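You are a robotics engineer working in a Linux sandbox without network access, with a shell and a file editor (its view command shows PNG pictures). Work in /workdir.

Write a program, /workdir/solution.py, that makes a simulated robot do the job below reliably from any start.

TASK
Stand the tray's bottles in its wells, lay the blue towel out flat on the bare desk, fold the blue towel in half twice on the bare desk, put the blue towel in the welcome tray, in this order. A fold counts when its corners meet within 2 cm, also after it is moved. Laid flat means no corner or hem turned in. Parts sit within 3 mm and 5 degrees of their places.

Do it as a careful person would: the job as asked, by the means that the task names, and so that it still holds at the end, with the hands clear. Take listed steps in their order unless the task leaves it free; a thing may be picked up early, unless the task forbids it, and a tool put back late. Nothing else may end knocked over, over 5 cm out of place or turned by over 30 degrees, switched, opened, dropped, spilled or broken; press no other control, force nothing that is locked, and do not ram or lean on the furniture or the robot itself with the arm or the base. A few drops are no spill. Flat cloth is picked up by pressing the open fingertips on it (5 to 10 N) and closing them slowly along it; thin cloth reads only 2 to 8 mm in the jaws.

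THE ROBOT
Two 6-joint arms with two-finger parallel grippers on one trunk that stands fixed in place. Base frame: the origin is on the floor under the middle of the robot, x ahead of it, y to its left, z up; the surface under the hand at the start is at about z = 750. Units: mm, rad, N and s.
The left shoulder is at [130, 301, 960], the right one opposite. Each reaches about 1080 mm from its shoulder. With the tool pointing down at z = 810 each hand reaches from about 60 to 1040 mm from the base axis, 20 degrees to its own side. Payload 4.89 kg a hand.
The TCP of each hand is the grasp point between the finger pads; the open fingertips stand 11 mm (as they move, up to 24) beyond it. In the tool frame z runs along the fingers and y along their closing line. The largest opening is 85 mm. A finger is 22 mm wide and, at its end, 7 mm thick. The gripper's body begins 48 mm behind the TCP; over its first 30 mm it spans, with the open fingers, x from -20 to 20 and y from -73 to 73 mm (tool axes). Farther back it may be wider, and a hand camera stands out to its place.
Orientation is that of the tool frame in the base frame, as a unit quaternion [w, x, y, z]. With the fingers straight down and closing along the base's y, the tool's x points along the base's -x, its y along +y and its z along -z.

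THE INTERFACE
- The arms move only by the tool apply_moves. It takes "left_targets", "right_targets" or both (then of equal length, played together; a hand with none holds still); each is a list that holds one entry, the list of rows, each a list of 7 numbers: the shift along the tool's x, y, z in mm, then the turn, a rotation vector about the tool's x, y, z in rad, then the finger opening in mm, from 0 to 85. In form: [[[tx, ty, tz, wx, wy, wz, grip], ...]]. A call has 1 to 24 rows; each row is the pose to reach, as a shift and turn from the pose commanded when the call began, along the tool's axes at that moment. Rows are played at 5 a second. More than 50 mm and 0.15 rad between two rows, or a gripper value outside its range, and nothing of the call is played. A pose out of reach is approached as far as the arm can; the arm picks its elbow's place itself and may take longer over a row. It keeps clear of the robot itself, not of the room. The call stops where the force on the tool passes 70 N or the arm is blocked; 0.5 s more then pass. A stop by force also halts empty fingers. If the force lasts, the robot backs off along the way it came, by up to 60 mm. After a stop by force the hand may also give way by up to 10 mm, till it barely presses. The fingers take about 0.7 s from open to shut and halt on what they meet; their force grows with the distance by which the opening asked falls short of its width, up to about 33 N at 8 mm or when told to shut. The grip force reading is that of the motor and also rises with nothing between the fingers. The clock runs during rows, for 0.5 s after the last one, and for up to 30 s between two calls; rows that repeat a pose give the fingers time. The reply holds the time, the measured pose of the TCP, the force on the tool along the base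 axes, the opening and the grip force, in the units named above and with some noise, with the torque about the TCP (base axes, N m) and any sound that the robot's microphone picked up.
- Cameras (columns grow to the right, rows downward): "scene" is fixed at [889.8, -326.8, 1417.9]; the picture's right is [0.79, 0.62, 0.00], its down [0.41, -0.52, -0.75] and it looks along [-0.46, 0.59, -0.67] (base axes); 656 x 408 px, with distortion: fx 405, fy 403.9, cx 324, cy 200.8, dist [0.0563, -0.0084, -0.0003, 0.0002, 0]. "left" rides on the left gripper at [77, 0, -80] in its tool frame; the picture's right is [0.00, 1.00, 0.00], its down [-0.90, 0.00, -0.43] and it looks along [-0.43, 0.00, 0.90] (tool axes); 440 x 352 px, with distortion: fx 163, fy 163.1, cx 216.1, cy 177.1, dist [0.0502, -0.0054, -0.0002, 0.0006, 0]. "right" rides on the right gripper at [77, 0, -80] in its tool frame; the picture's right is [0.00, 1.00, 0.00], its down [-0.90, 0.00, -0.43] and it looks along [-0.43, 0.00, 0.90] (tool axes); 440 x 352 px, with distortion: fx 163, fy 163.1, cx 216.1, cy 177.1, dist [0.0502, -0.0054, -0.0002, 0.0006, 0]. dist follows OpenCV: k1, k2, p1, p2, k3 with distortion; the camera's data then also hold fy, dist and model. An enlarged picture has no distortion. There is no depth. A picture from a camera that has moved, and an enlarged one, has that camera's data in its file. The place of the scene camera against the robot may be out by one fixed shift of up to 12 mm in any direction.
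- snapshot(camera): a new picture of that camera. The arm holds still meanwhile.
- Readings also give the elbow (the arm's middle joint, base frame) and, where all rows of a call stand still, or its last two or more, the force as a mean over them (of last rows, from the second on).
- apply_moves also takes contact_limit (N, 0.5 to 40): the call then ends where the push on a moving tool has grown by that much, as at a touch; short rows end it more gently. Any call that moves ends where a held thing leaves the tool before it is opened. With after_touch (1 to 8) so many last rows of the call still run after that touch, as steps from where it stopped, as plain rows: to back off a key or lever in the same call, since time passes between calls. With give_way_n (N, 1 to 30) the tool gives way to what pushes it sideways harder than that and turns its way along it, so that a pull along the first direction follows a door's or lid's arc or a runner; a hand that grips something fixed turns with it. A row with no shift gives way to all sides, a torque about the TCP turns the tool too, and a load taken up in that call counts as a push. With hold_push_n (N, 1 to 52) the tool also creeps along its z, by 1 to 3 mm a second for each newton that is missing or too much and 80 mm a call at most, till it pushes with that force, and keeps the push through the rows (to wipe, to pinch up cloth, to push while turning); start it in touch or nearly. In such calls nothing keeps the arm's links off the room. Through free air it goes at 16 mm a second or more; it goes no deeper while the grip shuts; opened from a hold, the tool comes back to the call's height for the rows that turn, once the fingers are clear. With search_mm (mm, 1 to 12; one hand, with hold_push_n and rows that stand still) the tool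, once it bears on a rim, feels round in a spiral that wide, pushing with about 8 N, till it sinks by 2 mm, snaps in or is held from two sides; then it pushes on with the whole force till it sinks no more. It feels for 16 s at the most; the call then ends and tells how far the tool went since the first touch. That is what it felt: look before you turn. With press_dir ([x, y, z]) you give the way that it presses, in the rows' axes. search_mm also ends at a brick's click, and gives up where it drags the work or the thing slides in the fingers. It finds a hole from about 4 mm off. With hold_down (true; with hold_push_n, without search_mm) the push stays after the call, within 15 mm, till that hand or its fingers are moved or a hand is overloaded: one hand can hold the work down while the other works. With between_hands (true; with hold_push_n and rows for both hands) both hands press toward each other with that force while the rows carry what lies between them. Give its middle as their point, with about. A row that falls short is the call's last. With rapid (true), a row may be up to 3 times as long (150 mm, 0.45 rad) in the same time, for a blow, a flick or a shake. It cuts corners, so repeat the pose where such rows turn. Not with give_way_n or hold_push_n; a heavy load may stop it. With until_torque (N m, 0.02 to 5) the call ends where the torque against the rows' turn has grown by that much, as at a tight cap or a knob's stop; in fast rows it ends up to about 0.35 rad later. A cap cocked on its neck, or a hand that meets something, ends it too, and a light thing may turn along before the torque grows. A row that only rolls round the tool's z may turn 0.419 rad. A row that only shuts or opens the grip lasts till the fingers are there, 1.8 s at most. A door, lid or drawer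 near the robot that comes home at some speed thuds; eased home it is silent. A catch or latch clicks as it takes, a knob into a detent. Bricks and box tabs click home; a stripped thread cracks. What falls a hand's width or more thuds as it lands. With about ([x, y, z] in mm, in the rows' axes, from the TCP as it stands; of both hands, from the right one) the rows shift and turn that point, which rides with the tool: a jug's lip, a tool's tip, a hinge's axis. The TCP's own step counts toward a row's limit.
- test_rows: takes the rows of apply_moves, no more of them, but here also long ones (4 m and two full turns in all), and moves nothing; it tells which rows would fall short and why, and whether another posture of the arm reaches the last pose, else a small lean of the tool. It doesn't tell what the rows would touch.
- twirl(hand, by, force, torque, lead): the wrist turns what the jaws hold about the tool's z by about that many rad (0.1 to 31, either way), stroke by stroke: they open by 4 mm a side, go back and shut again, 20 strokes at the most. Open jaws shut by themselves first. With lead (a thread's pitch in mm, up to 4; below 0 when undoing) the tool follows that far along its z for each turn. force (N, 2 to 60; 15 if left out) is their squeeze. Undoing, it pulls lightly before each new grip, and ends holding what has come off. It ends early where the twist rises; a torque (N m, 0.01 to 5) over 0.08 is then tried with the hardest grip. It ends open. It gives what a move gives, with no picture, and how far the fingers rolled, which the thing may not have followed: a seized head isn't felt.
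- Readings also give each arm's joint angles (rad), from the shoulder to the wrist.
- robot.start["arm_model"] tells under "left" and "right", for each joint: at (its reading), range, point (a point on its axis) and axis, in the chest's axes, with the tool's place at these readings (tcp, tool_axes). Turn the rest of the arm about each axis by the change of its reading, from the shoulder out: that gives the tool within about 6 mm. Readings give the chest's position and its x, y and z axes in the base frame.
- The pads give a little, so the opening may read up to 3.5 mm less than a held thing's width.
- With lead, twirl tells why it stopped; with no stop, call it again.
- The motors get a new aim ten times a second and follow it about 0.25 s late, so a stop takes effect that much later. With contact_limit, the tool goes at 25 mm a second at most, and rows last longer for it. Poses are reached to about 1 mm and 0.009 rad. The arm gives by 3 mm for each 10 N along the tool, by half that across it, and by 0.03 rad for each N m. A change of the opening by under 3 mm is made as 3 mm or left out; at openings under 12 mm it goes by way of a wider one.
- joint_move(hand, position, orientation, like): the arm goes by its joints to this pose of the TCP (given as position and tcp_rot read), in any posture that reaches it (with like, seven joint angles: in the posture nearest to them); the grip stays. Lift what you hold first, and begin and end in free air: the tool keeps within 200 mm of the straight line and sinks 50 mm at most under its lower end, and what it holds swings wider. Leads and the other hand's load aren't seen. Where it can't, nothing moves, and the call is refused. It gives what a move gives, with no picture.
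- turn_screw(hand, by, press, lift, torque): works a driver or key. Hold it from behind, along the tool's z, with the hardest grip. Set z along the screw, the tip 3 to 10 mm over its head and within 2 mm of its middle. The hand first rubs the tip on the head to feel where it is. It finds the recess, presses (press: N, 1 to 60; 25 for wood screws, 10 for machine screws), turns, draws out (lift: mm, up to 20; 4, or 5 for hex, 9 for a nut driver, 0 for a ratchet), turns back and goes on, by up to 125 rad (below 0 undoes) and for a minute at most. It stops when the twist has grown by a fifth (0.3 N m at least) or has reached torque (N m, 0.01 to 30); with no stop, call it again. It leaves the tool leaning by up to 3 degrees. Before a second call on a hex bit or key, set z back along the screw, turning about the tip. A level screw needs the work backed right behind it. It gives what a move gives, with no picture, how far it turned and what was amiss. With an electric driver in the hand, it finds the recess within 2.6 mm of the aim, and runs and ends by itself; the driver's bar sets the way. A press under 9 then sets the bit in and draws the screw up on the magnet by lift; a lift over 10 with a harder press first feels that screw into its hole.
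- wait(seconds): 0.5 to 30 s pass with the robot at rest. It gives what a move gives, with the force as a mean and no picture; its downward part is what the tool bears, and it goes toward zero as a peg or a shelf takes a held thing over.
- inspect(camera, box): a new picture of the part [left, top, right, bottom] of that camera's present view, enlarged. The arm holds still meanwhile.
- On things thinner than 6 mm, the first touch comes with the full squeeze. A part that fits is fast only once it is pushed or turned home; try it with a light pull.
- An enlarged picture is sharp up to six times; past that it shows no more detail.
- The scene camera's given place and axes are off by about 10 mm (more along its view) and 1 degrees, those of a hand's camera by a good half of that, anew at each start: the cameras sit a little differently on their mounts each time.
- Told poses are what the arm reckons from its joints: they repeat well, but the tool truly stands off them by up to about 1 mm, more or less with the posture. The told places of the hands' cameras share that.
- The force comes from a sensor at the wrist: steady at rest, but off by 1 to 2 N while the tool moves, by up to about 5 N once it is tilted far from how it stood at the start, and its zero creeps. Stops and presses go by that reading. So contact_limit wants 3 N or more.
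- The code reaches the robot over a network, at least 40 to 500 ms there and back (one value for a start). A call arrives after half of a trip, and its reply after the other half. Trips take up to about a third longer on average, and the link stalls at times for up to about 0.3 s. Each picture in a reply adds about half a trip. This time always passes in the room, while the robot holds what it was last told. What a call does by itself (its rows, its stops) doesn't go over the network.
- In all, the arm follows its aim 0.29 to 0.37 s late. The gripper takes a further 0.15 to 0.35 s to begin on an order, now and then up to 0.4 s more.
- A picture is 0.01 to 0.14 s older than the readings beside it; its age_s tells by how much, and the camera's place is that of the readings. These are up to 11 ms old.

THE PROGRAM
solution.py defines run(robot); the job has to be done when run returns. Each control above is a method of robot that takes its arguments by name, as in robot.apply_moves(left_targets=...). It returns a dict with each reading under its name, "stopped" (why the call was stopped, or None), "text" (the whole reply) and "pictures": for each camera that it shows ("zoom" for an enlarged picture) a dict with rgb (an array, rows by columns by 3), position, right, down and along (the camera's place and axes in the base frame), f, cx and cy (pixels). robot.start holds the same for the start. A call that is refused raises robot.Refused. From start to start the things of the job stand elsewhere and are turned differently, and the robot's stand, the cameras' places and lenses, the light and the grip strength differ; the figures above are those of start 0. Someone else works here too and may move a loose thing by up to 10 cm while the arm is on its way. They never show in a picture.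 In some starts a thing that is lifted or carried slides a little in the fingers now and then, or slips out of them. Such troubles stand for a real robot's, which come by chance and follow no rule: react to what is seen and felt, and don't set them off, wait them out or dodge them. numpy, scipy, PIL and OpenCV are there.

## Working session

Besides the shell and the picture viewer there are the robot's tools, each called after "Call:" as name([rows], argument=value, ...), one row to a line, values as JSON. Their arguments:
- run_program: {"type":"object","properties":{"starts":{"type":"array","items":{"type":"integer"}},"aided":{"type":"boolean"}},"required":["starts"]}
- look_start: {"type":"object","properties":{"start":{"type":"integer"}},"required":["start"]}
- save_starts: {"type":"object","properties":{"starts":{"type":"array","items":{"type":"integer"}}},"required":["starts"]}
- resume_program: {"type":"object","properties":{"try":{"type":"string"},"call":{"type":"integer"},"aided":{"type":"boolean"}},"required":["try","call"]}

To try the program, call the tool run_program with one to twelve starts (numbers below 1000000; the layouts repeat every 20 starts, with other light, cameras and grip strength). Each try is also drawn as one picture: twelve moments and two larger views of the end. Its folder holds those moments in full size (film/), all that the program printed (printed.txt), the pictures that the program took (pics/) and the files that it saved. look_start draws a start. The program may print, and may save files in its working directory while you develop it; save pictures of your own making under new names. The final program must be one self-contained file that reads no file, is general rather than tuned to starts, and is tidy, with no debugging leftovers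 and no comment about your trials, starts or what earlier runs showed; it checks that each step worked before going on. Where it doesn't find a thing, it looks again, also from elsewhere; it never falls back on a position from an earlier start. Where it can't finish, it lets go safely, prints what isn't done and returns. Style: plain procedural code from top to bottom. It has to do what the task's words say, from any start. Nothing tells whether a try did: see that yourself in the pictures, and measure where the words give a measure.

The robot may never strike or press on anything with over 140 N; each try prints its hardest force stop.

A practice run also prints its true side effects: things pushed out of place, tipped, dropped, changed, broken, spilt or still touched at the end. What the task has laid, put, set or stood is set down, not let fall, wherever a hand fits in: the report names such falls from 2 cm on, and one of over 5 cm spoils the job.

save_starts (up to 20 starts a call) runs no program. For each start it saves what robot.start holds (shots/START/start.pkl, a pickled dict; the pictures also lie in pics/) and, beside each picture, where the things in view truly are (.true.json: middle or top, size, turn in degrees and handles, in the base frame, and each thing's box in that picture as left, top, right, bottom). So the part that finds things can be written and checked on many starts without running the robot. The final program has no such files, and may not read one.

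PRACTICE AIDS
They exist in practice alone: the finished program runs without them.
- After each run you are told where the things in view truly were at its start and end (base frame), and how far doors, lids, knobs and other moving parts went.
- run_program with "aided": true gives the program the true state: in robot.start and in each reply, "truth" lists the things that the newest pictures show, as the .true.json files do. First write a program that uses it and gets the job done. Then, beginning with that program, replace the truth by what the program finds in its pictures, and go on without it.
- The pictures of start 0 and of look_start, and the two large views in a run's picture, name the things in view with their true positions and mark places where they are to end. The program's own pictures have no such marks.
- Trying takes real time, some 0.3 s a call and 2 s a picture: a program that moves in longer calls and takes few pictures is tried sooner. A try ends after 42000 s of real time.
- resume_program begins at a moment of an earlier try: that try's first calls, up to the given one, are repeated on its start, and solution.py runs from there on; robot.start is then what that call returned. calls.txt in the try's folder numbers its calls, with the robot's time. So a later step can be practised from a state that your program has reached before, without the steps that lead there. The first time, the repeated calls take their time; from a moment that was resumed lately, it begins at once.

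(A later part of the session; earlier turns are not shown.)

```bash
cd /workdir && cat src/g_fold.py
```

```text
# ---------------------------------------------------------------- folding, and into the tray

def midline_poses(outline):
    """Poses that pinch the towel at the middles of its short sides; None unless it lies flat along the bare desk."""
    if not (lies_flat(outline) and on_bare_desk(outline)):
        return None
    corners = as_rectangle(outline)[0]
    a, b = (corners[0] + corners[3]) / 2, (corners[1] + corners[2]) / 2
    along = unit(b - a)
    return pair_poses(a + 18 * along + [CREEP, 0], b - 18 * along + [CREEP, 0], 0) if abs(along[1]) > 0.9 else None


def fold_frame(outline, way):
    """The middle of the folded towel, its long axis that points about this way, and its length."""
    corners = as_rectangle(outline)[0]
    along = unit(corners[1] + corners[2] - corners[0] - corners[3])
    axes = np.c_[along, across(along)] * np.sign(along @ way)
    local = (outline - corners.mean(0)) @ axes
    ends, sides = local[np.abs(local[:, 1]) < 30, 0], local[np.abs(local[:, 0]) < 30, 1]
    return corners.mean(0) + axes @ [ends.max() + ends.min(), sides.max() + sides.min()] / 2, axes[:, 0], np.ptp(ends)


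def check_size(outline, long, short, leeway, trouble):
    """Raises this trouble unless the outline fills a rectangle of about this size."""
    sides = sorted(cv2.minAreaRect(outline.astype(np.float32))[1], reverse=True)
    log("size", np.round(sides), round(area(outline) / long / short, 2))  # dev
    if np.abs(np.subtract(sides, (long, short))).max() > leeway or area(outline) < 0.88 * long * short:
        raise Trouble(trouble)


def first_fold():
    """Lifts the towel by its midline, so that its halves hang together, and lays them down to one side."""
    pinch(lay_out_flat())
    span = norm(fingertips("left")[:2] - fingertips("right")[:2])
    lift(HANDS, DESK + 170)
    lay_down({"right": on_desk(75, 45), "left": on_desk(75, 45 + span)}, 133)
    let_go(HANDS, 36, toward(np.pi))


def trail(tip, way, end, axis):
    """The (point, way) steps that draw a folded towel from tip to end, so that it swings in behind and lies along the axis."""
    steps, drag = [], tip - 120 * way
    while (end - tip) @ axis > 8 and len(steps) < 70:
        aim = end - max((end - drag) @ axis - 220, 0) * axis
        tip = tip + 16 * toward(heading(way) + np.clip(3 * wrap(heading(aim - drag) - heading(way)), -1.3, 1.3))
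        way = unit(tip - drag)
        drag = tip - 120 * way
        steps.append((tip, way))
    return steps


def slanted(tip, way, lean):
    """The pose of the left hand with its shut fingertips at this point, leaning ahead along the way, its jaws closing along it."""
    R = down(heading(way) + np.pi / 2, lean, heading(-way))
    return tip - tip_length(0) * R[:, 2], R


def draw_by_fold(steps):
    """Draws the held fold through (point, way) steps, the hand leaning ahead as far as there is room."""
    leans = [next((lean for lean in np.arange(FOLD_LEAN, -0.7, -0.05) if fits("left", *slanted(*step, lean))), None) for step in steps]
    if None in leans:
        raise Trouble("there is no room for the hand on the towel's way")
    leans = [min(other + 0.08 * abs(i - j) for j, other in enumerate(leans)) for i in range(len(leans))]
    log("leans", np.round(leans[::3], 2).tolist())  # dev
    travel({"left": [(*slanted(*step, lean), None) for step, lean in zip(steps, leans)]}, speed=120)
    check_held(["left"])


def sweep_shut(p, R, width, side):
    """Rows that shut the left hand's jaws while the finger on this side stays where it is."""
    openings = np.r_[width, np.linspace(width, 0, 13), 0, 0]
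    return [(p + side * (width - max(opening, 7)) / 2 * R[:, 1], R, opening) for opening in openings]


def folded_once():
    outline = survey(on_desk(140, 225), DESK + 7)
    dev_strip(outline)  # dev
    check_size(outline, TOWEL_LONG, TOWEL_SHORT / 2, 14, "the first fold is askew")
    corner, top, _ = layer_corners(outline, DESK, 12)
    if norm(corner - top) > 7.5:
        raise Trouble("the corners of the first fold do not meet")
    return outline


def second_fold():
    """Pinches both layers at the right end, and lays that end on the left one."""
    first, last = far_corners(folded_once())
    way = unit(last - first)
    start, end = first + 56 * way + 58 * across(way), last - 60 * way + 54 * across(way)
    R = down(heading(way) - np.pi / 2, 0.12, heading(way))
    p = at(start, DESK + 10) - tip_length(62) * R[:, 2] - 31 * R[:, 1]
    hover({"left": (p, R)}, 62)
    move("left", p + 15 * UP)
    touch_down("left", p[2] - 10)
    play({"left": sweep_shut(hand["left"]["p"], R, 62, 1)}, hold_push_n=7, press_dir=(-R[2]).tolist())
    log("pinch", hands())  # dev
    if hand["left"]["opening"] < 6:
        raise Trouble("the jaws did not catch both layers")
    lean = next((lean for lean in (0.3, 0.2, 0.1) if fits("left", *slanted(at(end + 10 * way, DESK + 27), -way, -lean))), 0)
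    arc = [slanted(at(start + part * (end - start), DESK + z), -way, -lean * part) + (None,)
           for part, z in ((0.08, 50), (0.25, 105), (0.5, 140), (0.8, 84), (1, 27))]
    travel({"left": arc}, speed=100, rest=1)
    log("hold", hands())  # dev
    move("left", grip=40, rest=3)
    move("left", *slanted(at(end + 65 * way, DESK + 27), -way, 0.25 - lean), speed=60)


def hem_corner(outline, way):
    """The far corner at the end that this way points to."""
    return outline[np.argmax(outline @ (way - across(way)))]


def look_at_hems(target):
    """A slanted close-up of the folded towel's corner."""
    views = [(yaw, lean) for lean in (-0.28, -0.2, -0.12, 0) for yaw in (-2.0, -1.8, -1.6)]
    return look_at("left", target, 190, 62, *next((view for view in views if fits("left", *view_pose(target, 190, *view))), views[-1]))


def top_corner(pic, corner, way, z):
    """The top layer's corner: slanted rays from within the towel meet its border first, which is followed till it turns or ends."""
    alongs, sides = np.arange(-75, 25, 0.33)[:, None, None], np.arange(26, -50, -0.33)[:, None]
    rays = corner + alongs * way + (sides - alongs / 2) * across(way)
    size = pic["f"] / norm(pic["position"] - at(corner, z))
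    r, _, b = np.log(np.array(channels(pic)) + 8)
    sharpness = size * sum(gaussian_gradient_magnitude(shade, 0.5 * size, mode="nearest") for shade in (b, 3 * (b - r)))
    edges = (sample(pic, sharpness, at(rays, z)) > 0.16) & in_view(pic, at(rays, z), 4)
    edges[-1] = True
    first = median_filter(edges.argmax(0), 15, mode="nearest")
    count = np.r_[first[3:] - first[:-3] > 9, True].argmax() + 1
    dev_border(rays[first, np.arange(len(first))], count, sharpness)  # dev
    return hem_corner(rays[np.minimum(first[:count] + 5, len(rays) - 1), np.arange(count)], way)


def off_rim(point, way, R, width):
    """This point, taken back against the way till the fingers clear the tray's rim."""
    points = point - np.arange(16)[:, None] * way
    return next((point for point in points if room_for_fingers(point, R, width)), points[-1])


def draw_top_layer(corner, way, lag, floor, deeper):
    """Pinches the top layer's end beside this corner of it, draws it on by as much as it lags, and pats it down."""
    R = down(heading(way) - np.pi / 2)
    beside, height = (40, 17.5) if floor == DESK else (32, 18.5)
    p = at(off_rim(corner - 10 * way + beside * across(way), way, R, 40), floor + height - deeper + tip_length(40))
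    hover({"left": (p, R)}, 40)
    move("left", p, speed=60)
    log("down", hands(), D["last"]["left_force"], ((p[:2] - corner) @ way).round())  # dev
    play({"left": [(q + (tip_length(opening) - tip_length(40)) * UP, R, opening) for q, _, opening in sweep_shut(p, R, 40, -1)]})
    log("top layer", hands(), D["last"]["left_force"])  # dev
    p, two_layers = hand["left"]["p"], hand["left"]["opening"] > 5.9
    shift = 0.7 * lag if two_layers else lag + np.clip(lag @ way, 0, SPRING_BACK) * way + 2 * across(way)
    shift = shift * min(1, 30 / norm(shift))
    travel({"left": [(p + at(part * shift, z), None, None) for part, z in ((0, 25), (1, 25), (1, 4))]}, speed=60)
    move("left", grip=40, rest=3)
    pat = corner + shift - 14 * way + 18 * across(way)
    travel({"left": [(p + at(shift + 18 * way, 28), None, None), (at(pat, floor + 90), None, None)]}, speed=80)
    move("left", grip=0, rest=2)
    move("left", at(pat, floor + 65), speed=60)
    touch_down("left", floor + 20, 12)


def upright(p, way):
    """The left hand pointing down with its jaws across the way, its camera on the side where there is room."""
    R = down(heading(way) - np.pi)
    return R if fits("left", p, R) else down(heading(way))


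def pat_corner(corner, way, floor):
    """Presses the tip of the top layer, which tends to stand up, onto the others."""
    R = upright(at(corner - 5 * across(way), floor + 10 + tip_length(0)), way)
    spots = [at(off_rim(corner + out * (0.6 * way - across(way)), way, R, 0), floor + 20 + tip_length(0)) for out in (0, 4)]
    hover({"left": (spots[0], R)}, 0)
    dev_pat("start", floor, way)  # dev
    for p in spots:
        travel({"left": [rise("left", p[2] + 15), (p + 15 * UP, None, None)]}, speed=100)
        touch_down("left", floor + 15, 14)
        dev_pat("pat", floor, way)  # dev


def stroke_upper_layers(corner, way, lag):
    """Slides the upper layers of the towel in the tray over the lower ones."""
    shift = 24 * unit(lag)
    p = at(corner - 25 * way + 44 * across(way), TRAY_FLOOR + 15 + tip_length(50))
    R = upright(p + at(shift, 0), way)
    hover({"left": (p, R)}, 50)
    move("left", p + 25 * UP)
    touch_down("left", TRAY_FLOOR + 10, 3)
    move("left", hand["left"]["p"] + np.interp(norm(lag), [24, 34], [0.6, -1]) * UP, rest=2)
    move("left", hand["left"]["p"] + at(shift, 0), speed=40, rest=2)
    log("stroked", shift.round(), 0, hands(), D["last"]["left_force"])  # dev


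def layer_corners(outline, floor, thickness=26):
    """The corner of the lower layers and that of the top layer, at the towel's left end, and the way along it to that end."""
    way = fold_frame(outline, toward(np.pi / 2))[1]
    corner = hem_corner(outline, way)
    pic = look_at_hems(at(corner - 20 * way + 15 * across(way), floor + thickness - 6))
    log("CV", "f1l" if thickness < 20 else "desk" if floor == DESK else "tray", D["n"] - 1, *np.round(corner, 1), *np.round(way, 4), floor + 20)  # dev
    seen = towel_outline(pic, floor + 4, 8)
    if seen is None or norm(hem_corner(seen, way) - corner) > 32:
        raise Moved("the towel is no longer where it was")
    corner = hem_corner(seen, way)
    top = top_corner(pic, corner, way, floor + thickness)
    dev_stack(corner, top, way, floor)  # dev
    return corner, top, way


def bring_corners_together(look, floor, deep_lag=np.inf):
    """Brings the lagging top layer up to the lowest layer's corner; from a lag of deep_lag on, the next layer has to come along."""
    corners, last_gap, deeper = [], np.inf, 0.0
    for attempt in range(12):
        corner, top, way = layer_corners(look(), floor)
        corners.append(corner)
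        lowest = corners[np.argmin(corners @ way)]
        if norm(corner - lowest) > 17:
            break
        lag = lowest + 4 * way + 4.5 * across(way) - top
        log("lag", lag.round(), (corner - lowest).round())  # dev
        if norm(lag) < np.interp(attempt, [0, 4], [10, 15]):
            return pat_corner(top, way, floor)
        if norm(lag) > max(last_gap - 3, 15):
            deeper = min(deeper + 0.8, 1.6)
        last_gap = norm(lag)
        if lag @ way > deep_lag:
            stroke_upper_layers(top, way, lag)
        else:
            draw_top_layer(top, way, lag, floor, deeper)
    raise Trouble("the towel's corners do not meet")


def folded_on_desk():
    outline = survey(on_desk(140, 320), DESK + 12)
    fold_report("FOLD2", outline, toward(-np.pi / 2))  # dev
    check_size(outline, TOWEL_LONG / 2, TOWEL_SHORT / 2, 18, "the second fold is askew")
    return outline


def brush_down_curl():
    """Brushes the upper half's near corner flat if it stands up, which shows as edges well inside the outline."""
    for _ in range(4):
        outline = folded_on_desk()
        way = fold_frame(outline, toward(np.pi / 2))[1]
        corner = outline[np.argmax(outline @ (way + across(way)))]
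        patch = corner - np.arange(36, 90)[:, None, None] * way - np.arange(14, 70)[:, None] * across(way)
        shade = np.log(sample(world["view"], channels(world["view"])[2], at(patch, world["level"])) + 8)
        log("curl", np.percentile(gaussian_gradient_magnitude(shade, 1.5, mode="nearest"), 97).round(3))  # dev
        if np.percentile(gaussian_gradient_magnitude(shade, 1.5, mode="nearest"), 97) < 0.07:
            return
        p = at(corner - 110 * way - 30 * across(way), DESK + 38 + tip_length(20))
        hover({"left": (p, upright(p + at(110 * way, 0), way))}, 20)
        travel({"left": [(p, None, None), (p + at(110 * way, 0), None, None)]}, speed=80)
    raise Trouble("the upper half of the fold stays curled up")


def even_out_on_desk():
    brush_down_curl()
    bring_corners_together(folded_on_desk, DESK)


def take_by_fold(fold, way):
    """Slides one finger of the slanted left hand under the last fold, and grips it."""
    for lean in FOLD_LEAN - np.array([0, 0.1, 0.2]):
        R = slanted(np.zeros(3), way, lean)[1]
        lower_tip = tip_length(44) * R[:, 2] - 29 * R[:, 1] * np.sign(R[2, 1])
        start = at(fold + 24 * way, DESK + 1.5) - lower_tip
        if fits("left", start + 75 * UP, R) and fits("left", start + 8 * UP, R):
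            break
    else:
        raise Trouble("the folded towel lies out of reach")
    hover({"left": (start, R)}, 44)
    move("left", start + 15 * UP)
    touch_down("left", start[2] - 6)
    move("left", hand["left"]["p"] + 2 * UP)
    move("left", hand["left"]["p"] - at(30 * way, 0), speed=40)
    move("left", grip=0, rest=2)
    log("fold gripped", hands(), towel_truth())  # dev
    check_held(["left"])


def bottles_in_way():
    """Whether the wells are at the tray's left end, between its compartment and the bare desk."""
    return world["tray"]["axis"][1] < 0


def put_in_tray():
    """Draws the towel by its fold over the tray's rim, and high over the bottles if they stand in its way."""
    inward = world["tray"]["axis"] * (1 if bottles_in_way() else -1)
    heights = ([0, 15, 55, 290, 400], [41, 65, 135, 135, 40]) if bottles_in_way() else ([0, 30, 290, 330], [41, 55, 55, 28])
    middle, way, length = fold_frame(folded_on_desk(), inward)
    take_by_fold(middle + length / 2 * way, way)
    end = compartment() + (65 if bottles_in_way() else 63) * inward
    steps = trail(fingertips("left")[:2], way, end, inward)[:-1] + [(end, inward)]
    draw_by_fold([(at(tip, DESK + np.interp((end - tip) @ inward, *heights)), way) for tip, way in steps])
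    move("left", grip=28, rest=3)
    along = hand["left"]["R"][:, 2]
    move("left", *slanted(fingertips("left") - 60 * along, inward, min(np.arccos(-along[2]), 0.55)), speed=80)
    travel({"left": [rise("left", 950)]})


def folded_in_tray():
    outline = survey(compartment(), TRAY_FLOOR + 12)
    fold_report("TRAY", outline, toward(-np.pi / 2))  # dev
    log("in tray", ((as_rectangle(outline)[0] - compartment()) @ tray_axes()).round().tolist())  # dev
    check_size(outline, TOWEL_LONG / 2, TOWEL_SHORT / 2, 30, "the towel has come unfolded")
    if np.any(np.abs((outline - compartment()) @ tray_axes()) > COMPARTMENT_HALF + 6):
        raise Trouble("the towel lies on the tray's rim")
    return outline


def even_out_in_tray():
    bring_corners_together(folded_in_tray, TRAY_FLOOR, 33 if bottles_in_way() else 24)
    folded_in_tray()
```

```bash
cd /workdir && cut -c1-220 runs/106_start649/log.txt | head -150
```

```text
0 === look_around 0
51 calibrate 10 [0.1, -1.5, -0.3, 1.4, 1.9, -2.7, -1.2, 0.0, 0.2, -10.0, 0.3, 3.5, -0.2] 0.8
63 === stand_bottles 30
70 tray [156,-305] loose [[115,-69],[132,-214],[166,-139]] empty 3 wellerr [0.6 0.6] | z798 t0 w238 | z798 t0 w168 | z798 t0 w94
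83 grip l[-20,342,1079]o=85.3 r[133,-214,798]o=29.6
86 well seen [array([0.2, 0.3])] l[-20,343,1079]o=85.3 r[213,-244,854]o=29.6
86 held 41.0 held [-1.  0. -0.] tilt 0
95 seat l[-20,342,1079]o=85.3 r[220,-299,802]o=29.6 held [ 0.  0. -0.] tilt 0
104 tray [156,-304] loose [[115,-67],[166,-138]] empty 2 wellerr [1.3 0.4] | z798 t0 w238 | z798 t0 w168 | z798 t0 w1
117 grip l[-20,344,1079]o=85.3 r[166,-137,799]o=29.6
120 well seen [array([-0.7, -0.3])] l[-20,344,1079]o=85.3 r[152,-248,854]o=29.6
120 held 40.0 held [ 0.  0. -2.] tilt 1
126 seat l[-20,344,1079]o=85.3 r[156,-304,804]o=29.6 held [ 0.  1. -0.] tilt 1
135 tray [157,-304] loose [[115,-67],[124,-101]] empty 1 wellerr [ 1.5 -0.2] | z798 t0 w238 | z798 t0 w2 | z798 t0 w1
148 grip l[-20,345,1079]o=85.3 r[115,-69,799]o=29.6
151 well seen [array([-0.7, -0. ])] l[-20,345,1079]o=85.3 r[88,-252,899]o=29.6
151 held 40.0 held [ 0.  0. -1.] tilt 0
160 seat l[-20,345,1079]o=85.3 r[92,-309,804]o=29.6 held [ 0. -0. -0.] tilt 0
169 tray [157,-305] loose  empty 0 wellerr [ 1.2 -0.6] | z798 t0 w0 | z798 t0 w2 | z798 t0 w1
169 === lay_out_flat 82
176 survey 36 open 0.31 top 822 [[174,241,753],[247,140,754],[200,75,753],[61,272,754]]
176 flat? [184. 173. 216. 118.] 47 10.7 0.307
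176 spread False 92 [[191,100],[75,286]] stalls 0
183 lag [1, 5]
186 flat? [184. 173. 216. 118.] 47 10.7 0.307
186 still 0
195 pinch l[74,286,784]o=6.0 r[192,87,800]o=36.9
202 lag [5]
204 pinch l[75,286,785]o=6.0 r[191,87,780]o=12.7
217 taut 219 l[91,343,1090]o=4.7 r[86,36,1089]o=12.7 open 0.14 top 1084 [[94,368,789],[146,13,853],[74,19,1071],[105,395,1048]]
240 survey 103 open 0.88 top 782 [[29,396,753],[80,3,753],[313,19,771],[323,387,754]]
240 flat? [395. 239. 374. 292.] 23 20.6 0.873
240 spread True 958 [[54,384],[102,22]] stalls 0
246 flat? [395. 239. 374. 292.] 23 20.6 0.873
246 still 0
262 pinch l[54,384,781]o=4.4 r[102,21,798]o=35.6
270 pinch l[54,384,781]o=4.4 r[101,22,780]o=4.4
275 taut 365 l[90,407,1090]o=3.9 r[87,37,1089]o=3.9 open 0.15 top 1082 [[89,423,1059],[88,36,1046],[105,25,817],[112,400,815]]
299 survey 113 open 0.96 top 768 [[29,420,753],[23,34,754],[316,26,755],[317,411,753]]
299 flat? [386. 286. 386. 295.] 10 9.5 0.96
299 spread True 967 [[53,403],[47,48]] stalls 0
307 flat? [386. 286. 386. 295.] 10 9.5 0.96
307 still 0
317 pinch l[52,403,781]o=4.4 r[48,48,798]o=36.9
325 pinch l[52,403,781]o=4.4 r[48,47,780]o=4.4
334 taut 355 l[90,407,1090]o=4.4 r[85,36,1088]o=4.4 open 0.11 top 1080 [[80,423,1054],[83,32,1046],[93,25,816],[115,405,815]]
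352 lag [5]
358 survey 114 open 0.97 top 778 [[339,416,754],[271,37,773],[43,26,754],[52,410,776]]
358 flat? [398. 295. 394. 260.] 18 9.3 0.97
358 spread True 963 [[69,403],[66,40]] stalls 0.6
366 flat? [398. 295. 394. 260.] 18 9.3 0.97
366 still 0
381 pinch l[69,403,780]o=6.5 r[66,40,797]o=35.6
389 lag [4]
390 pinch l[69,403,780]o=6.5 r[66,40,780]o=4.4
396 taut 363 l[90,405,1090]o=6.5 r[85,37,1090]o=4.4 open 0.14 top 1082 [[95,420,812],[112,57,895],[88,37,1048],[85,408,1057]]
419 survey 111 open 0.95 top 778 [[315,426,754],[253,47,778],[23,35,753],[22,407,755]]
419 flat? [373. 260. 401. 294.] 28 10.7 0.947
419 spread True 740 [[262,45],[291,415]] stalls 1.2
427 flat? [373. 260. 401. 294.] 28 10.7 0.947
427 still 0
442 pinch l[291,415,781]o=4.4 r[258,35,800]o=35.9
454 lag [6]
456 pinch l[291,415,781]o=4.4 r[257,35,779]o=6.0
462 taut 379 l[89,421,1090]o=4.4 r[85,37,1088]o=4.4 open 0.14 top 1086 [[99,434,1051],[87,52,1086],[102,10,842],[49,386,829]]
485 survey 114 open 0.97 top 775 [[327,429,754],[349,40,754],[64,9,753],[44,394,775]]
485 flat? [393. 285. 392. 291.] 9 9.7 0.971
485 spread True 958 [[62,388],[87,26]] stalls 1.7999999999999998
493 flat? [393. 285. 392. 291.] 9 9.7 0.971
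493 still 0
507 pinch l[62,388,781]o=6.5 r[87,26,798]o=35.9
518 lag [5]
519 pinch l[62,388,781]o=6.5 r[87,25,779]o=4.4
525 taut 363 l[90,405,1090]o=6.5 r[85,38,1089]o=4.4 open 0.12 top 1080 [[98,423,810],[116,33,820],[88,34,1045],[81,407,1058]]
544 lag [6]
550 survey 112 open 0.96 top 780 [[318,426,753],[315,28,753],[64,32,753],[27,407,759]]
550 flat? [390. 256. 401. 293.] 15 10.2 0.949
550 spread True 920 [[51,396],[81,38]] stalls 2.4
556 lag [2, 5]
559 flat? [390. 256. 401. 293.] 15 10.2 0.949
559 still 0
570 pinch l[51,396,781]o=4.7 r[82,38,798]o=36.9
579 lag [4]
580 pinch l[51,396,781]o=4.7 r[81,38,780]o=7.3
586 taut 367 l[90,409,1090]o=4.7 r[84,36,1090]o=7.3 open 0.11 top 1086 [[102,407,814],[117,18,854],[87,37,1062],[79,423,1056]]
604 lag [5]
610 survey 98 open 0.83 top 788 [[48,406,753],[88,10,756],[280,35,760],[262,407,762]]
610 flat? [398. 221. 401. 253.] 12 5.5 0.834
610 spread True 950 [[73,393],[111,27]] stalls 3.4
616 flat? [398. 221. 401. 253.] 12 5.5 0.834
616 still 0
626 pinch l[74,392,782]o=4.4 r[111,27,798]o=35.9
635 lag [5]
636 pinch l[74,392,782]o=4.4 r[111,27,779]o=4.4
642 taut 373 l[90,415,1090]o=4.4 r[85,36,1089]o=4.4 open 0.1 top 1082 [[88,430,1061],[83,34,1048],[92,28,818],[117,388,889]]
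666 survey 110 open 0.92 top 783 [[22,431,753],[24,48,753],[317,35,755],[288,412,783]]
666 flat? [384. 292. 392. 275.] 14 9.7 0.933
666 drag [[318,35],[140,55]]
669 flat? [384. 292. 392. 275.] 14 9.7 0.933
669 still 0
683 pinch l[296,54,781]o=3.1 r[-87,-878,1060]o=84.8
686 STOP stopped in row 9 (left hand): the held thing left the tool; the commanded pose is now the measured one l[188,55,835]o=0.5 r[-87,-878,1060]o=84.8
686 trouble stopped in row 9 (left hand): the held thing left the tool; the commanded pose is now the measured one l[188,55,835]o=0.5 r[-87,-878,1060]o=84.8
693 survey 107 open 0.89 top 787 [[29,422,753],[40,27,754],[208,71,759],[291,398,787]]
693 flat? [399. 221. 389. 274.] 47 8.5 0.905
693 spread True 976 [[51,410],[64,41]] stalls 0
701 flat? [399. 221. 389. 274.] 47 8.5 0.905
701 still 0
712 pinch l[52,410,781]o=4.4 r[64,41,798]o=35.9
720 lag [4]
722 pinch l[52,410,782]o=4.4 r[64,41,780]o=4.4
727 taut 369 l[90,411,1090]o=3.9 r[85,36,1090]o=4.4 open 0.13 top 1082 [[84,425,1055],[85,32,1047],[91,19,817],[135,377,875]]
750 survey 101 open 0.85 top 780 [[274,421,757],[265,32,759],[50,18,753],[51,405,774]]
750 flat? [393. 244. 406. 255.] 11 9.5 0.857
750 spread True 960 [[68,397],[74,34]] stalls 1
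758 flat? [393. 244. 406. 255.] 11 9.5 0.857
758 still 0
769 pinch l[69,397,781]o=7.3 r[74,34,798]o=36.4
778 pinch l[69,397,781]o=7.3 r[74,35,780]o=4.4
783 taut 362 l[90,404,1090]o=7.3 r[87,37,1089]o=4.4 open 0.13 top 1082 [[106,418,813],[109,24,819],[84,34,1050],[87,411,1063]]
807 survey 114 open 0.98 top 766 [[318,423,755],[316,25,753],[23,32,753],[26,407,753]]
807 flat? [402. 291. 375. 291.] 8 9.9 0.967
807 spread True 932 [[51,393],[49,48]] stalls 0
814 lag [1, 4]
817 flat? [402. 291. 375. 291.] 8 9.9 0.967
817 still 0
827 pinch l[50,393,781]o=7.3 r[49,48,798]o=36.4
835 lag [4]
836 pinch l[50,393,781]o=7.3 r[50,47,779]o=4.4
845 taut 345 l[91,393,1090]o=7.3 r[85,37,1089]o=4.4 open 0.09 top 1081 [[107,418,813],[99,23,816],[81,29,1051],[84,407,1058]]
868 survey 103 open 0.87 top 771 [[48,424,753],[46,26,756],[267,29,765],[262,404,761]]
868 flat? [404. 256. 399. 252.] 7 4.7 0.878
868 spread True 967 [[71,411],[71,41]] stalls 1
876 flat? [404. 256. 399. 252.] 7 4.7 0.878
876 still 0
885 pinch l[71,410,782]o=4.4 r[71,42,798]o=36.4
896 pinch l[71,410,782]o=4.4 r[71,41,780]o=4.4
901 taut 369 l[90,411,1090]o=4.4 r[86,36,1089]o=4.4 open 0.12 top 1084 [[86,426,1058],[84,34,1048],[94,25,819],[107,384,895]]
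924 survey 111 open 0.95 top 792 [[24,424,753],[44,32,753],[314,28,754],[277,401,792]]
924 flat? [395. 270. 392. 269.] 19 9.8 0.946
924 spread True 975 [[47,414],[77,43]] stalls 1.6
932 flat? [395. 270. 392. 269.] 19 9.8 0.946
932 still 0
944 pinch l[48,414,781]o=4.4 r[77,43,798]o=35.6
953 pinch l[48,414,781]o=4.4 r[77,43,780]o=4.7
958 taut 378 l[89,420,1090]o=4.4 r[86,36,1089]o=4.4 open 0.14 top 1077 [[83,431,1050],[71,40,1041],[104,19,829],[133,377,880]]
981 survey 101 open 0.85 top 772 [[268,425,759],[248,37,761],[60,18,753],[48,403,772]]
981 flat? [395. 236. 409. 258.] 9 10.0 0.854
981 spread True 959 [[68,397],[82,33]] stalls 2.6
989 flat? [395. 236. 409. 258.] 9 10.0 0.854
```

```bash
cd /workdir && cat src/f_flat.py src/h_run.py
```

```text
# ---------------------------------------------------------------- laying the towel flat

def edge_from(outline, corner, step, all_tips):
    """The hem that leaves this corner: its end, whether that is a tip, and whether the outline follows it all the way."""
    indices = (corner["index"] + step * np.arange(len(outline) // 2)) % len(outline)
    run, farthest = outline[indices] - outline[indices[0]], corner["point"]
    by_index = {tip["index"]: tip for tip in all_tips}
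    for k in np.flatnonzero((norm(run) > 195) & (norm(run) < TOWEL_LONG + 15)):
        inward = step * run[:k] @ across(unit(run[k]))
        straight = np.abs(inward).max() < 0.06 * norm(run[k])
        tip = by_index.get(indices[k])
        if tip and norm(run[k]) > 220:
            shows = straight or tip["square"] and inward.min() > -40 and inward.max() < 70
            if shows or unit(run[k]) @ unit(run[30]) > 0.97:
                return tip["point"], True, shows
        if straight:
            farthest = outline[indices[k]]
    return farthest, False, True


def hem_hold(worth, a, b, whole):
    """A hold by the ends of the stretch of hem that runs anticlockwise from a to b."""
    along = unit(b - a)
    points = np.maximum([a + 15 * along, b - 15 * along] + 24 * across(along), [world["front"] + 25, -np.inf])
    return {"worth": worth - 0.35 * ((a + b)[0] - 2 * world["front"]), "tips": (a, b), "points": points, "whole": whole}


def tip_hold(outline, a, b, bonus=0):
    """A hold by any two tips of the outline."""
    points = a + 26 * inward_at(outline, a), b + 26 * inward_at(outline, b)
    return {"worth": bonus + norm(a - b) - 0.7 * ((a + b)[0] - 2 * world["front"]), "tips": (a, b), "points": points, "whole": False}


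def corner_holds(outline, corner, all_tips):
    """The holds by the two hems that leave this corner; a long hem is worth most."""
    edges = {step: edge_from(outline, corner, step, all_tips) for step in (1, -1)}
    for step, (end, is_tip, shows) in edges.items():
        length, other = norm(end - corner["point"]), norm(edges[-step][0] - corner["point"])
        whole = is_tip and shows
        is_long = length > TOWEL_SHORT + 20 or not whole and all(edges[-step][1:]) and abs(other - TOWEL_SHORT) < 25
        is_short = whole and abs(length - TOWEL_SHORT) < 25 or other > TOWEL_SHORT + 20
        bonus = 500 + 100 * whole if is_long else 150 if is_short else 300
        if not shows:
            yield tip_hold(outline, corner["point"], end, bonus)
        elif length > 0:
            yield hem_hold(length + bonus, *(corner["point"], end)[::step], whole and length > TOWEL_LONG - 25)


def holds(outline, places=None):
    """The best ways to hold the towel: by a long hem, another hem, the tips that were dragged to these places, or tips far apart."""
    all_tips, shown = tips(outline), area(outline) / TOWEL_AREA
    found = [tip_hold(outline, a, b) for a, b in combinations([tip["point"] for tip in all_tips], 2) if 200 < norm(a - b) < 440]
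    found += [hold for tip in all_tips if tip["square"] and shown > 0.36 for hold in corner_holds(outline, tip, all_tips)]
    corners, sides = as_rectangle(outline)
    found += [hem_hold(950, corners[i], corners[i + 1], True) for i in (0, 2) if shown > 0.8 and abs(sides[i] - TOWEL_LONG) < 25]
    if shown < 0.58 and np.abs(sides[::2] - TOWEL_LONG).max() < 25:
        found.append(hem_hold(1300, *far_corners(outline), True))
    if places is not None:
        points = [(tip["point"], 0) for tip in all_tips] + [(point, 45) for point in outline[::4]]
        found.append(tip_hold(outline, *(min(points, key=lambda p: norm(p[0] - place) + p[1])[0] for place in places), 300))
    best = []
    for hold in sorted(found, key=lambda hold: -hold["worth"]):
        overhangs = all(tip[0] < world["front"] + 8 for tip in hold["tips"])
        usable = hold["worth"] > -50 and not overhangs and norm(np.subtract(*hold["points"])) > LEAST_SPAN
        if usable and len(best) < 6 and all(norm(sum(hold["tips"]) - sum(other["tips"])) > 15 for other in best):
            hold["poses"] = pair_poses(*hold["points"], 1.3)
            if not hold["poses"]:
                moved, _, end = drag_for(hold)
                hold["worth"] -= max(hold["worth"], 200) * (0.25 + norm(end - moved) / 800)
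            best.append(hold)
    return sorted(best, key=lambda hold: -hold["worth"])


def drag_for(hold):
    """Which tip of this hold has to be dragged before its hand can pinch it, which one stays, and where the drag ends."""
    (right, point), (left, _) = sorted(zip(hold["tips"], hold["points"]), key=lambda pair: pair[1] @ toward(1.15))
    if point[1] < world["tray_end"] + 130 and pinch_poses("right", point, -1.3, 0.8):
        return left, right, np.maximum(point + [0, np.clip(0.9 * norm(left - right), 270, 330)], on_desk(110, 0))
    return right, left, on_desk(np.clip(point[0] - world["front"], 80, 140), 55)


def hang_taut():
    """Lifts the pinched towel clear of the desk and draws it taut between the hands."""
    lift(HANDS, 900)
    right, left = fingertips("right")[:2], fingertips("left")[:2]
    span, angle = norm(left - right), heading(left - right)
    base = on_desk(90, 42)
    paths = {h: [] for h in HANDS}
    for part in (1 / 3, 2 / 3, 1):
        paths["right"].append(at(right + part * (base - right), 876 + 190 * part))
        paths["left"].append(paths["right"][-1] + at(span * toward(angle + part * (np.pi / 2 - angle)), 0))
    carry(paths, speed=150, rest=2)
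    room = min(base[1] + 430, world["wall"] - 90) - hand["left"]["p"][1]
    if abs(span + 30 - TOWEL_LONG) > 11 and route({"left": [(hand["left"]["p"] + [0, room, 0], None, None)]}, speed=20, contact_limit=3):
        move("left", hand["left"]["p"] - [0, 4, 0], rest=2)
    log("taut", round(span), hands(), towel_truth())  # dev
    check_held(HANDS)


def draw_over_edge():
    """Lowers the hanging towel before the desk's edge and draws it onto the desk, which brings its free corners to the front."""
    sides = {h: fingertips(h)[1] - world["tray_end"] for h in HANDS}
    last = deepest(285, sides["right"], 770)
    for stage in (((-33, 1066), (-33, 810)), ((last - 75, 800), (last, 770))):
        carry({h: [at(on_desk(depth, sides[h]), z) for depth, z in stage] for h in HANDS})
    let_go(HANDS, 40, toward(0))


def lay_toward_robot():
    """Lays the towel down that hangs from a long hem, that hem nearest."""
    sides = {h: fingertips(h)[1] - world["tray_end"] for h in HANDS}
    hang, last = TOWEL_SHORT - 40, 62
    drag = deepest(380, sides["right"], DESK + hang + 20) - last - hang
    lay_down({h: on_desk(last, sides[h]) for h in HANDS}, hang, drag)
    let_go(HANDS, 75, np.zeros(2))


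def pinch_near(outline, point):
    """Pinches the towel's border with the left hand, as near to this point as the hand gets."""
    for tip in sorted(outline[::4], key=lambda p: norm(p - point)):
        inward = inward_at(outline, tip)
        poses = pinch_poses("left", tip + 26 * inward, wrap(heading(inward) - np.pi / 2 - 0.5, np.pi) + 0.5, 0.8)
        if poses:
            return pinch({"left": poses[0][1:]})
    raise Trouble("the towel lies out of reach")


def bring_within_reach(outline, hold):
    """Drags one tip of this hold to where its hand can pinch it; gives where both tips should be then."""
    moved, kept, end = drag_for(hold)
    log("drag", rel([moved, end]))  # dev
    pinch_near(outline, moved)
    start = fingertips("left")[:2]
    travel({"left": [(at(start, 835), None, None), (at(end, 835), None, None), (at(end, 795), None, None)]}, speed=100)
    let_go(["left"], 60, unit(end - start))
    return kept, end + 25 * unit(end - kept)


def draw_out(outline):
    """Hangs the towel from its farthest tip and lays it down in a line along the desk."""
    log("draw out")  # dev
    pinch_near(outline, outline[np.argmax(norm(outline - outline.mean(0)))])
    lift(["left"], 1000)
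    carry({"left": [at(fingertips("left"), 1200), at(on_desk(150, 70), 1200)]}, 0, rest=3)
    carry({"left": [at(on_desk(150, 70), 1110), at(on_desk(150, 220), 1010), at(on_desk(150, 430), 775)]}, 0)
    let_go(["left"], 50, toward(np.pi / 2))


def lay_out_flat():
    """Spreads the towel again and again till it lies flat, its long sides along the desk; gives the poses for the first fold."""
    best, stalls, drags, failures, toward_robot = 0, 0, 0, 0, False
    for _ in range(36):
        outline = survey()
        dev_round(outline)  # dev
        poses, shown = midline_poses(outline), area(outline) / TOWEL_AREA
        if poses:
            return poses
        if world["time"] > PATIENCE:
            break
        if not drags:
            stalls = 0 if shown > 1.03 * best else stalls + (0.6 if shown > 0.9 else 1)
            best, places = max(best, shown), None
        choices = [hold for hold in holds(outline, places) if hold["poses"] or drags < 2]
        choices = choices if drags else choices[max(int(stalls) - 3, 0) + failures // 2:]
        try:
            if not choices or stalls > 5:
                best, drags, toward_robot = 0, 0, False
                draw_out(outline)
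            elif choices[0]["poses"]:
                log("spread", choices[0]["whole"], round(choices[0]["worth"]), rel(choices[0]["points"]), "stalls", stalls)  # dev
                pinch(choices[0]["poses"])
                hang_taut()
                drags, toward_robot = 0, choices[0]["whole"] and not toward_robot
                if toward_robot:
                    lay_toward_robot()
                else:
                    draw_over_edge()
            else:
                places = bring_within_reach(outline, choices[0])
                drags += 1
            failures = 0
        except Trouble as trouble:
            print("Setback:", trouble)
            log("trouble", trouble, hands())  # dev
            put_towel_down()
            best, drags, failures = 0, 0, failures + 1
    raise Trouble("the towel does not lie flat")


# ---------------------------------------------------------------- the job

def look_around():
    park("left")
    find_tray(calibrate())
    park("right")
    find_desk()


def run(robot):
    world["robot"] = robot
    read(robot.start)
    for h in HANDS:
        hand[h]["grip"] = 85
    tasks = ["stand the bottles in the wells", "lay the towel out flat", "fold the towel twice", "put the towel in the tray"]
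    steps = [(0, look_around), (0, stand_bottles), (1, lay_out_flat), (2, first_fold), (2, second_fold), (2, even_out_on_desk),
             (3, stand_bottles), (3, put_in_tray), (3, stand_bottles), (3, even_out_in_tray)]
    done, troubles = 0, 0
    done = dev_begin(robot)  # dev
    while done < len(steps) and troubles < 8:
        try:
            log("===", steps[done][1].__name__, D["n"] - 1)  # dev
            steps[done][1]()
            done += 1
        except Trouble as trouble:
            print("Setback:", trouble)
            log("SETBACK", trouble, hands())  # dev
            put_towel_down()
            troubles += 1
            troubles += D.get("impatience", 0) * (not isinstance(trouble, Moved))  # dev
            done = done if isinstance(trouble, Moved) else min(done, 2)
    route({h: [rise(h, 1000)] for h in HANDS})
    print("Done." if done == len(steps) else "Not done: " + ", ".join(tasks[steps[done][0]:]))
```

```bash
cd /workdir && cat src/e_cloth.py
```

```text
# ---------------------------------------------------------------- seeing the towel

def on_desk(depth, side):
    """The point so far behind the desk's front edge and so far to the left of the tray."""
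    return np.array([world["front"] + depth, world["tray_end"] + side])


def area(outline):
    return cv2.contourArea(outline.astype(np.float32), True)


def towel_outline(pic, z, darkest=25):
    """The outline of the largest blue patch, anticlockwise on the level z with a point every 2 mm, or None."""
    r, _, b = channels(pic)
    near = cv2.dilate(towel_mask(pic, darkest), np.ones((5, 5)))
    blueness = cv2.resize(np.where(near, (b - r) / (b + r + 10), -0.2), None, fx=3, fy=3)
    hem = 2 * int(3.5 * pic["f"] / (pic["position"][2] - z)) + 1
    blue = cv2.morphologyEx((blueness > 0.03).astype(np.uint8), cv2.MORPH_CLOSE, np.ones((hem, hem)))
    contours = cv2.findContours(blue, cv2.RETR_EXTERNAL, cv2.CHAIN_APPROX_NONE)[0]
    largest = max(contours, key=cv2.contourArea, default=None)
    if largest is None or len(largest) < 200:
        return None
    points = gaussian_filter1d(on_level(pic, (largest[:, 0] - 1) / 3, z), 2, axis=0, mode="wrap")
    points = points if area(points) > 0 else points[::-1]
    way = np.r_[0, np.cumsum(norm(np.diff(points, axis=0)))]
    return np.stack([np.interp(np.arange(0, way[-1], 2.0), way, c) for c in points.T], -1)


def survey(middle=None, z=DESK + 4):
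    """The outline of the whole towel, seen from above."""
    middle = on_desk(190, 220) if middle is None else middle
    for attempt in range(8):
        h = "left" if middle[1] > world["tray"]["low"][1] else "right"
        make_way(h)
        travel({h: [rise(h, 880), (at(middle + [40, 0], min(1070 + 30 * attempt, 1150)), down(0, 0.15), 85)]}, rest=1)
        pic = picture(h, [85, 20, 355, 236])
        outline = towel_outline(pic, z)
        log("survey", None if outline is None else round(area(outline) / 1000), towel_truth())  # dev
        if outline is not None and in_view(pic, at(outline, z), 3).all():
            world.update(outline=outline, level=z, view=pic)
            return outline
        middle = on_desk(190, (-100, 400, -450)[attempt % 3]) if outline is None else outline.mean(0)
        middle = np.clip(middle, on_desk(40, -550), on_desk(300, 400))
    raise Trouble("the towel was not found")


def still_there(h):
    """Whether this hand's camera shows no wood inside the outline that was last seen, at any height that the towel may have."""
    pic = picture(h, [60, 100, 380, 351])
    outline, eye, level = world["outline"], world["view"]["position"], world["level"]
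    inside = outline + 0.6 * across(np.roll(outline, -5, 0) - np.roll(outline, 5, 0))
    depths = np.array([cv2.pointPolygonTest(outline.astype(np.float32), tuple(point), True) for point in inside])
    inside = at(inside[(depths > 9) & (norm(outline - hand[h]["p"][:2]) < 170)], level)
    r, _, b = channels(pic)
    heights = np.arange(0, 80, 10) if level == DESK + 4 and not lies_flat(outline) else np.zeros(1)
    points = inside + (eye - inside) * heights[:, None, None] / (eye[2] - level)
    wood = (sample(pic, r - 1.5 * b, points) > 10) & in_view(pic, points)
    log("still", wood.all(0).sum())  # dev
    return wood.all(0).sum() < 20


def straight_fit(points):
    """A point on the line through these points, its direction, and how far they stray from it."""
    middle = points.mean(0)
    way = np.linalg.svd(points - middle, full_matrices=False)[2][0]
    return middle, way * np.sign(way @ (points[-1] - points[0])), np.abs((points - middle) @ across(way)).max()


def tip_at(outline, i):
    """The outline's tip at this index; a square, crisp one is likely to be one of the towel's own corners."""
    a, way_in, stray_in = straight_fit(outline[np.arange(i - 22, i - 2) % len(outline)])
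    b, way_out, stray_out = straight_fit(outline[np.arange(i + 3, i + 23) % len(outline)])
    tip = {"index": i, "point": outline[i], "square": False}
    if abs(way_in @ way_out) < 0.17 and max(stray_in, stray_out) < 1.5:
        meet = a + way_in * ((b - a) @ across(way_out)) / (way_in @ across(way_out))
        if norm(outline - meet).min() < 4:
            tip.update(point=meet, square=True)
    return tip


def tips(outline):
    before, after = outline - np.roll(outline, 8, 0), np.roll(outline, -8, 0) - outline
    bend = wrap(heading(after.T) - heading(before.T))
    return [tip_at(outline, i) for i in np.flatnonzero((bend > 0.7) & (bend == maximum_filter1d(bend, 17, mode="wrap")))]


def inward_at(outline, point):
    """The direction from this point of the outline into the cloth."""
    around = point + np.array(list(product(range(-40, 41, 4), repeat=2)))
    contour = outline.astype(np.float32)
    return unit(np.mean([p for p in around if norm(p - point) < 42 and cv2.pointPolygonTest(contour, tuple(p), False) > 0], 0) - point)


def as_rectangle(outline):
    """The outline's four outermost tips, anticlockwise with a long side first, and the lengths of the sides."""
    box = cv2.boxPoints(cv2.minAreaRect(outline.astype(np.float32)))
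    along = unit(max(box[1] - box[0], box[2] - box[1], key=norm))
    diagonals = [a * along + b * across(along) for a, b in ((-1, -1), (1, -1), (1, 1), (-1, 1))]
    corners = np.array([tip_at(outline, np.argmax(outline @ diagonal))["point"] for diagonal in diagonals])
    return corners, norm(np.roll(corners, -1, 0) - corners)


def far_corners(outline):
    """The right and the left end of the outline's far long side."""
    corners = as_rectangle(outline)[0]
    return corners[:2] if corners[1, 1] > corners[0, 1] else corners[2:]


def on_bare_desk(outline):
    tray = np.abs((outline - world["tray"]["middle"]) @ tray_axes()) - TRAY_HALF
    depths = outline[:, 0] - world["front"]
    return tray.max(1).min() > 2 and depths.min() > 12 and depths.max() < DESK_DEPTH - 12


def lies_flat(outline):
    """Whether the towel shows its full size, with no corner missing and no pleat that notches a hem."""
    corners, sides = as_rectangle(outline)
    beyond = max(-cv2.pointPolygonTest(corners.astype(np.float32), tuple(point), True) for point in outline)
    before, after = np.roll(outline, 20, 0), np.roll(outline, -20, 0)
    notch = (((outline - before) * across(after - before)).sum(1) / norm(after - before)).max()
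    log("flat?", sides.round(), round(beyond), round(notch, 1), round(area(outline) / TOWEL_LONG / TOWEL_SHORT, 3))  # dev
    full_size = np.abs(sides - [TOWEL_LONG, TOWEL_SHORT] * 2).max() < 15 and area(outline) > 0.96 * TOWEL_AREA
    return full_size and beyond < 20 and notch < 5.5


# ---------------------------------------------------------------- handling the towel

HOLD_YAW = {"left": np.pi / 2, "right": -np.pi / 2}  # the jaws close along x and the cameras face each other
LEAST_SPAN = 185.0                                   # which keeps the cameras apart


def room_for_fingers(point, R, width):
    """Whether both fingertips come down on the desk or on the floor of the tray's compartment."""
    ends = point + np.array(list(product((-11, 11), (-width / 2 - 7, width / 2 + 7)))) @ R[:2, :2].T
    off_tray = (np.abs((ends - world["tray"]["middle"]) @ tray_axes()) > TRAY_HALF + 3).any(1)
    in_compartment = (np.abs((ends - compartment()) @ tray_axes()) < COMPARTMENT_HALF - 3).all()
    return in_compartment or off_tray.all() and np.all(np.abs(ends[:, 0] - world["front"] - DESK_DEPTH / 2) < DESK_DEPTH / 2 + 4)


def pinch_poses(h, point, yaw, freedom):
    """The (cost, position, orientation) of each way to put both fingertips on this point, about this yaw, best first."""
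    poses = []
    for twist in np.arange(-int(freedom / 0.26), int(freedom / 0.26) + 1) * 0.26:
        if abs(yaw + twist) > {"left": 2.9, "right": 2.0}[h] or not room_for_fingers(point, down(yaw + twist), PINCH_WIDTH):
            continue
        for lean in np.arange(-12, 13) * 0.07:
            R = down(yaw + twist, lean, yaw + twist)
            p = at(point, DESK + 11 * abs(np.sin(lean))) - tip_length(PINCH_WIDTH) * R[:, 2]
            if fits(h, p, R) and reaches(h, p + 75 * UP, R):
                poses.append((abs(twist) + abs(lean), p, R))
    return sorted(poses, key=lambda pose: pose[0])


def hands_apart(left, right):
    gaps = norm(hand_balls(*left)[:, None] - hand_balls(*right)) - HAND_BALLS[:, 3] - HAND_BALLS[:, 3:]
    return gaps.min() > 25


def pair_poses(a, b, freedom):
    """Poses for both hands that pinch these two points across the line between them, or None."""
    right, left = (a, b) if (b - a) @ toward(1.15) > 0 else (b, a)
    yaw = heading(left - right)
    if abs(yaw - 1.6) > 0.75 or norm(a - b) < LEAST_SPAN:
        return None
    rights, lefts = pinch_poses("right", right, yaw - np.pi, freedom), pinch_poses("left", left, yaw, freedom)
    for r, l in sorted(product(rights[:30], lefts[:30]), key=lambda pair: pair[0][0] + pair[1][0]):
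        if hands_apart(l[1:], r[1:]):
            return {"left": l[1:], "right": r[1:]}
    return None


def hover(poses, width):
    """Brings the hands over their poses, and makes sure that the towel has not been moved meanwhile."""
    z = CLEAR if "right" in poses else 900
    travel({h: [rise(h, z), (above(h, p, R, z), R, width), (p + 75 * UP, R, width)] for h, (p, R) in poses.items()}, rest=1)
    if not still_there(next(iter(poses))):
        raise Moved("the towel is no longer where it was")


def pinch(poses):
    """Presses the open fingertips on the cloth and shuts them along it; if they catch nothing, again, wider and farther in."""
    hover(poses, PINCH_WIDTH)
    travel({h: [(p + 25 * UP, None, None)] for h, (p, R) in poses.items()})
    for h, (p, R) in poses.items():
        for width in (PINCH_WIDTH, PINCH_WIDTH + 14):
            touch_down(h, p[2] - 10)
            rows = [(hand[h]["p"], R, grip) for grip in (width, width, *np.linspace(width - 4, 0, 8), 0)]
            play({h: rows}, hold_push_n=7, press_dir=(-R[2]).tolist())
            move(h, hand[h]["p"] + 6 * UP)
            log("pinch", hands())  # dev
            if hand[h]["opening"] > 1.2:
                break
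            move(h, grip=PINCH_WIDTH + 14, rest=3)
            move(h, p + at(7 * unit(world["outline"].mean(0) - p[:2]), 25))
        else:
            raise Trouble("the jaws did not catch the towel")


def fingertips(h):
    return hand[h]["p"] + tip_length(0) * hand[h]["R"][:, 2]


def hold_pose(h, tip, yaw=None):
    """How a hand holds the towel with its fingertips at this point: leaning as far as its reach asks, and off the left shoulder."""
    outward = unit(tip[:2] - ARM_BASE[h])
    off_shoulder = turned([0, max(345 - norm([tip[0], world["tray_end"] + 42] - ARM_BASE["left"]), 0) / 160, 0])
    for lean in np.arange(0.15 * (h == "right"), 1.3, 0.05):
        R = off_shoulder @ down(HOLD_YAW[h] if yaw is None else yaw, lean, heading(outward))
        p = tip - tip_length(0) * R[:, 2]
        if reaches(h, p + at(6 * outward, 0), R):
            break
    return p, R, None


def deepest(limit, side, z):
    """How far behind the desk's front edge, up to this limit, the right hand can hold the towel."""
    depths = np.arange(limit, limit - 60, -5)
    return next((depth for depth in depths if fits("right", *hold_pose("right", at(on_desk(depth, side), z))[:2])), depths[-1])


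def check_held(hands):
    if any(hand[h]["opening"] < 1.2 for h in hands):
        raise Trouble("the towel slipped out of the jaws")


def carry(paths, yaw=None, speed=120, rest=0):
    """Takes the held towel through these points."""
    travel({h: [hold_pose(h, p, yaw) for p in path] for h, path in paths.items()}, speed=speed, rest=rest)
    check_held(paths)


def lift(hands, z):
    travel({h: [rise(h, z)] for h in hands}, speed=130)
    check_held(hands)


def lay_down(ends, hang, drag=60):
    """Brushes the hanging towel's foot over the desk, toward the robot, and lowers the rest till the fingertips are at these ends."""
    paths = {h: np.linspace(at(end + [hang + drag, 0], DESK + hang + 12), at(end, DESK + 18), 5) for h, end in ends.items()}
    carry({h: [path[0] + 15 * UP, path[0]] for h, path in paths.items()}, rest=3)
    carry({h: path[1:] for h, path in paths.items()})


def let_go(hands, width, way):
    travel({h: [(None, None, width)] for h in hands}, rest=3)
    travel({h: [(hand[h]["p"] + at(15 * way, 45), None, None)] for h in hands}, speed=80)


def put_towel_down():
    """Lowers the towel onto the desk if a hand has lifted it, and frees both hands."""
    holding = [h for h in HANDS if hand[h]["grip"] == 0 and 1.2 < hand[h]["opening"] < 20 and hand[h]["p"][2] > 800]
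    if holding:
        off_tray = 200 if holding == ["left"] else 50
        ends = {h: np.clip(fingertips(h)[:2], on_desk(220, off_tray), on_desk(220, 450)) for h in holding}
        route({h: [hold_pose(h, at(end, z)) for z in (1050, 780)] for h, end in ends.items()}, speed=120)
    route({h: [(None, None, 50)] for h in HANDS}, rest=3)
    route({h: [rise(h, 930)] for h in HANDS}, speed=120)
```

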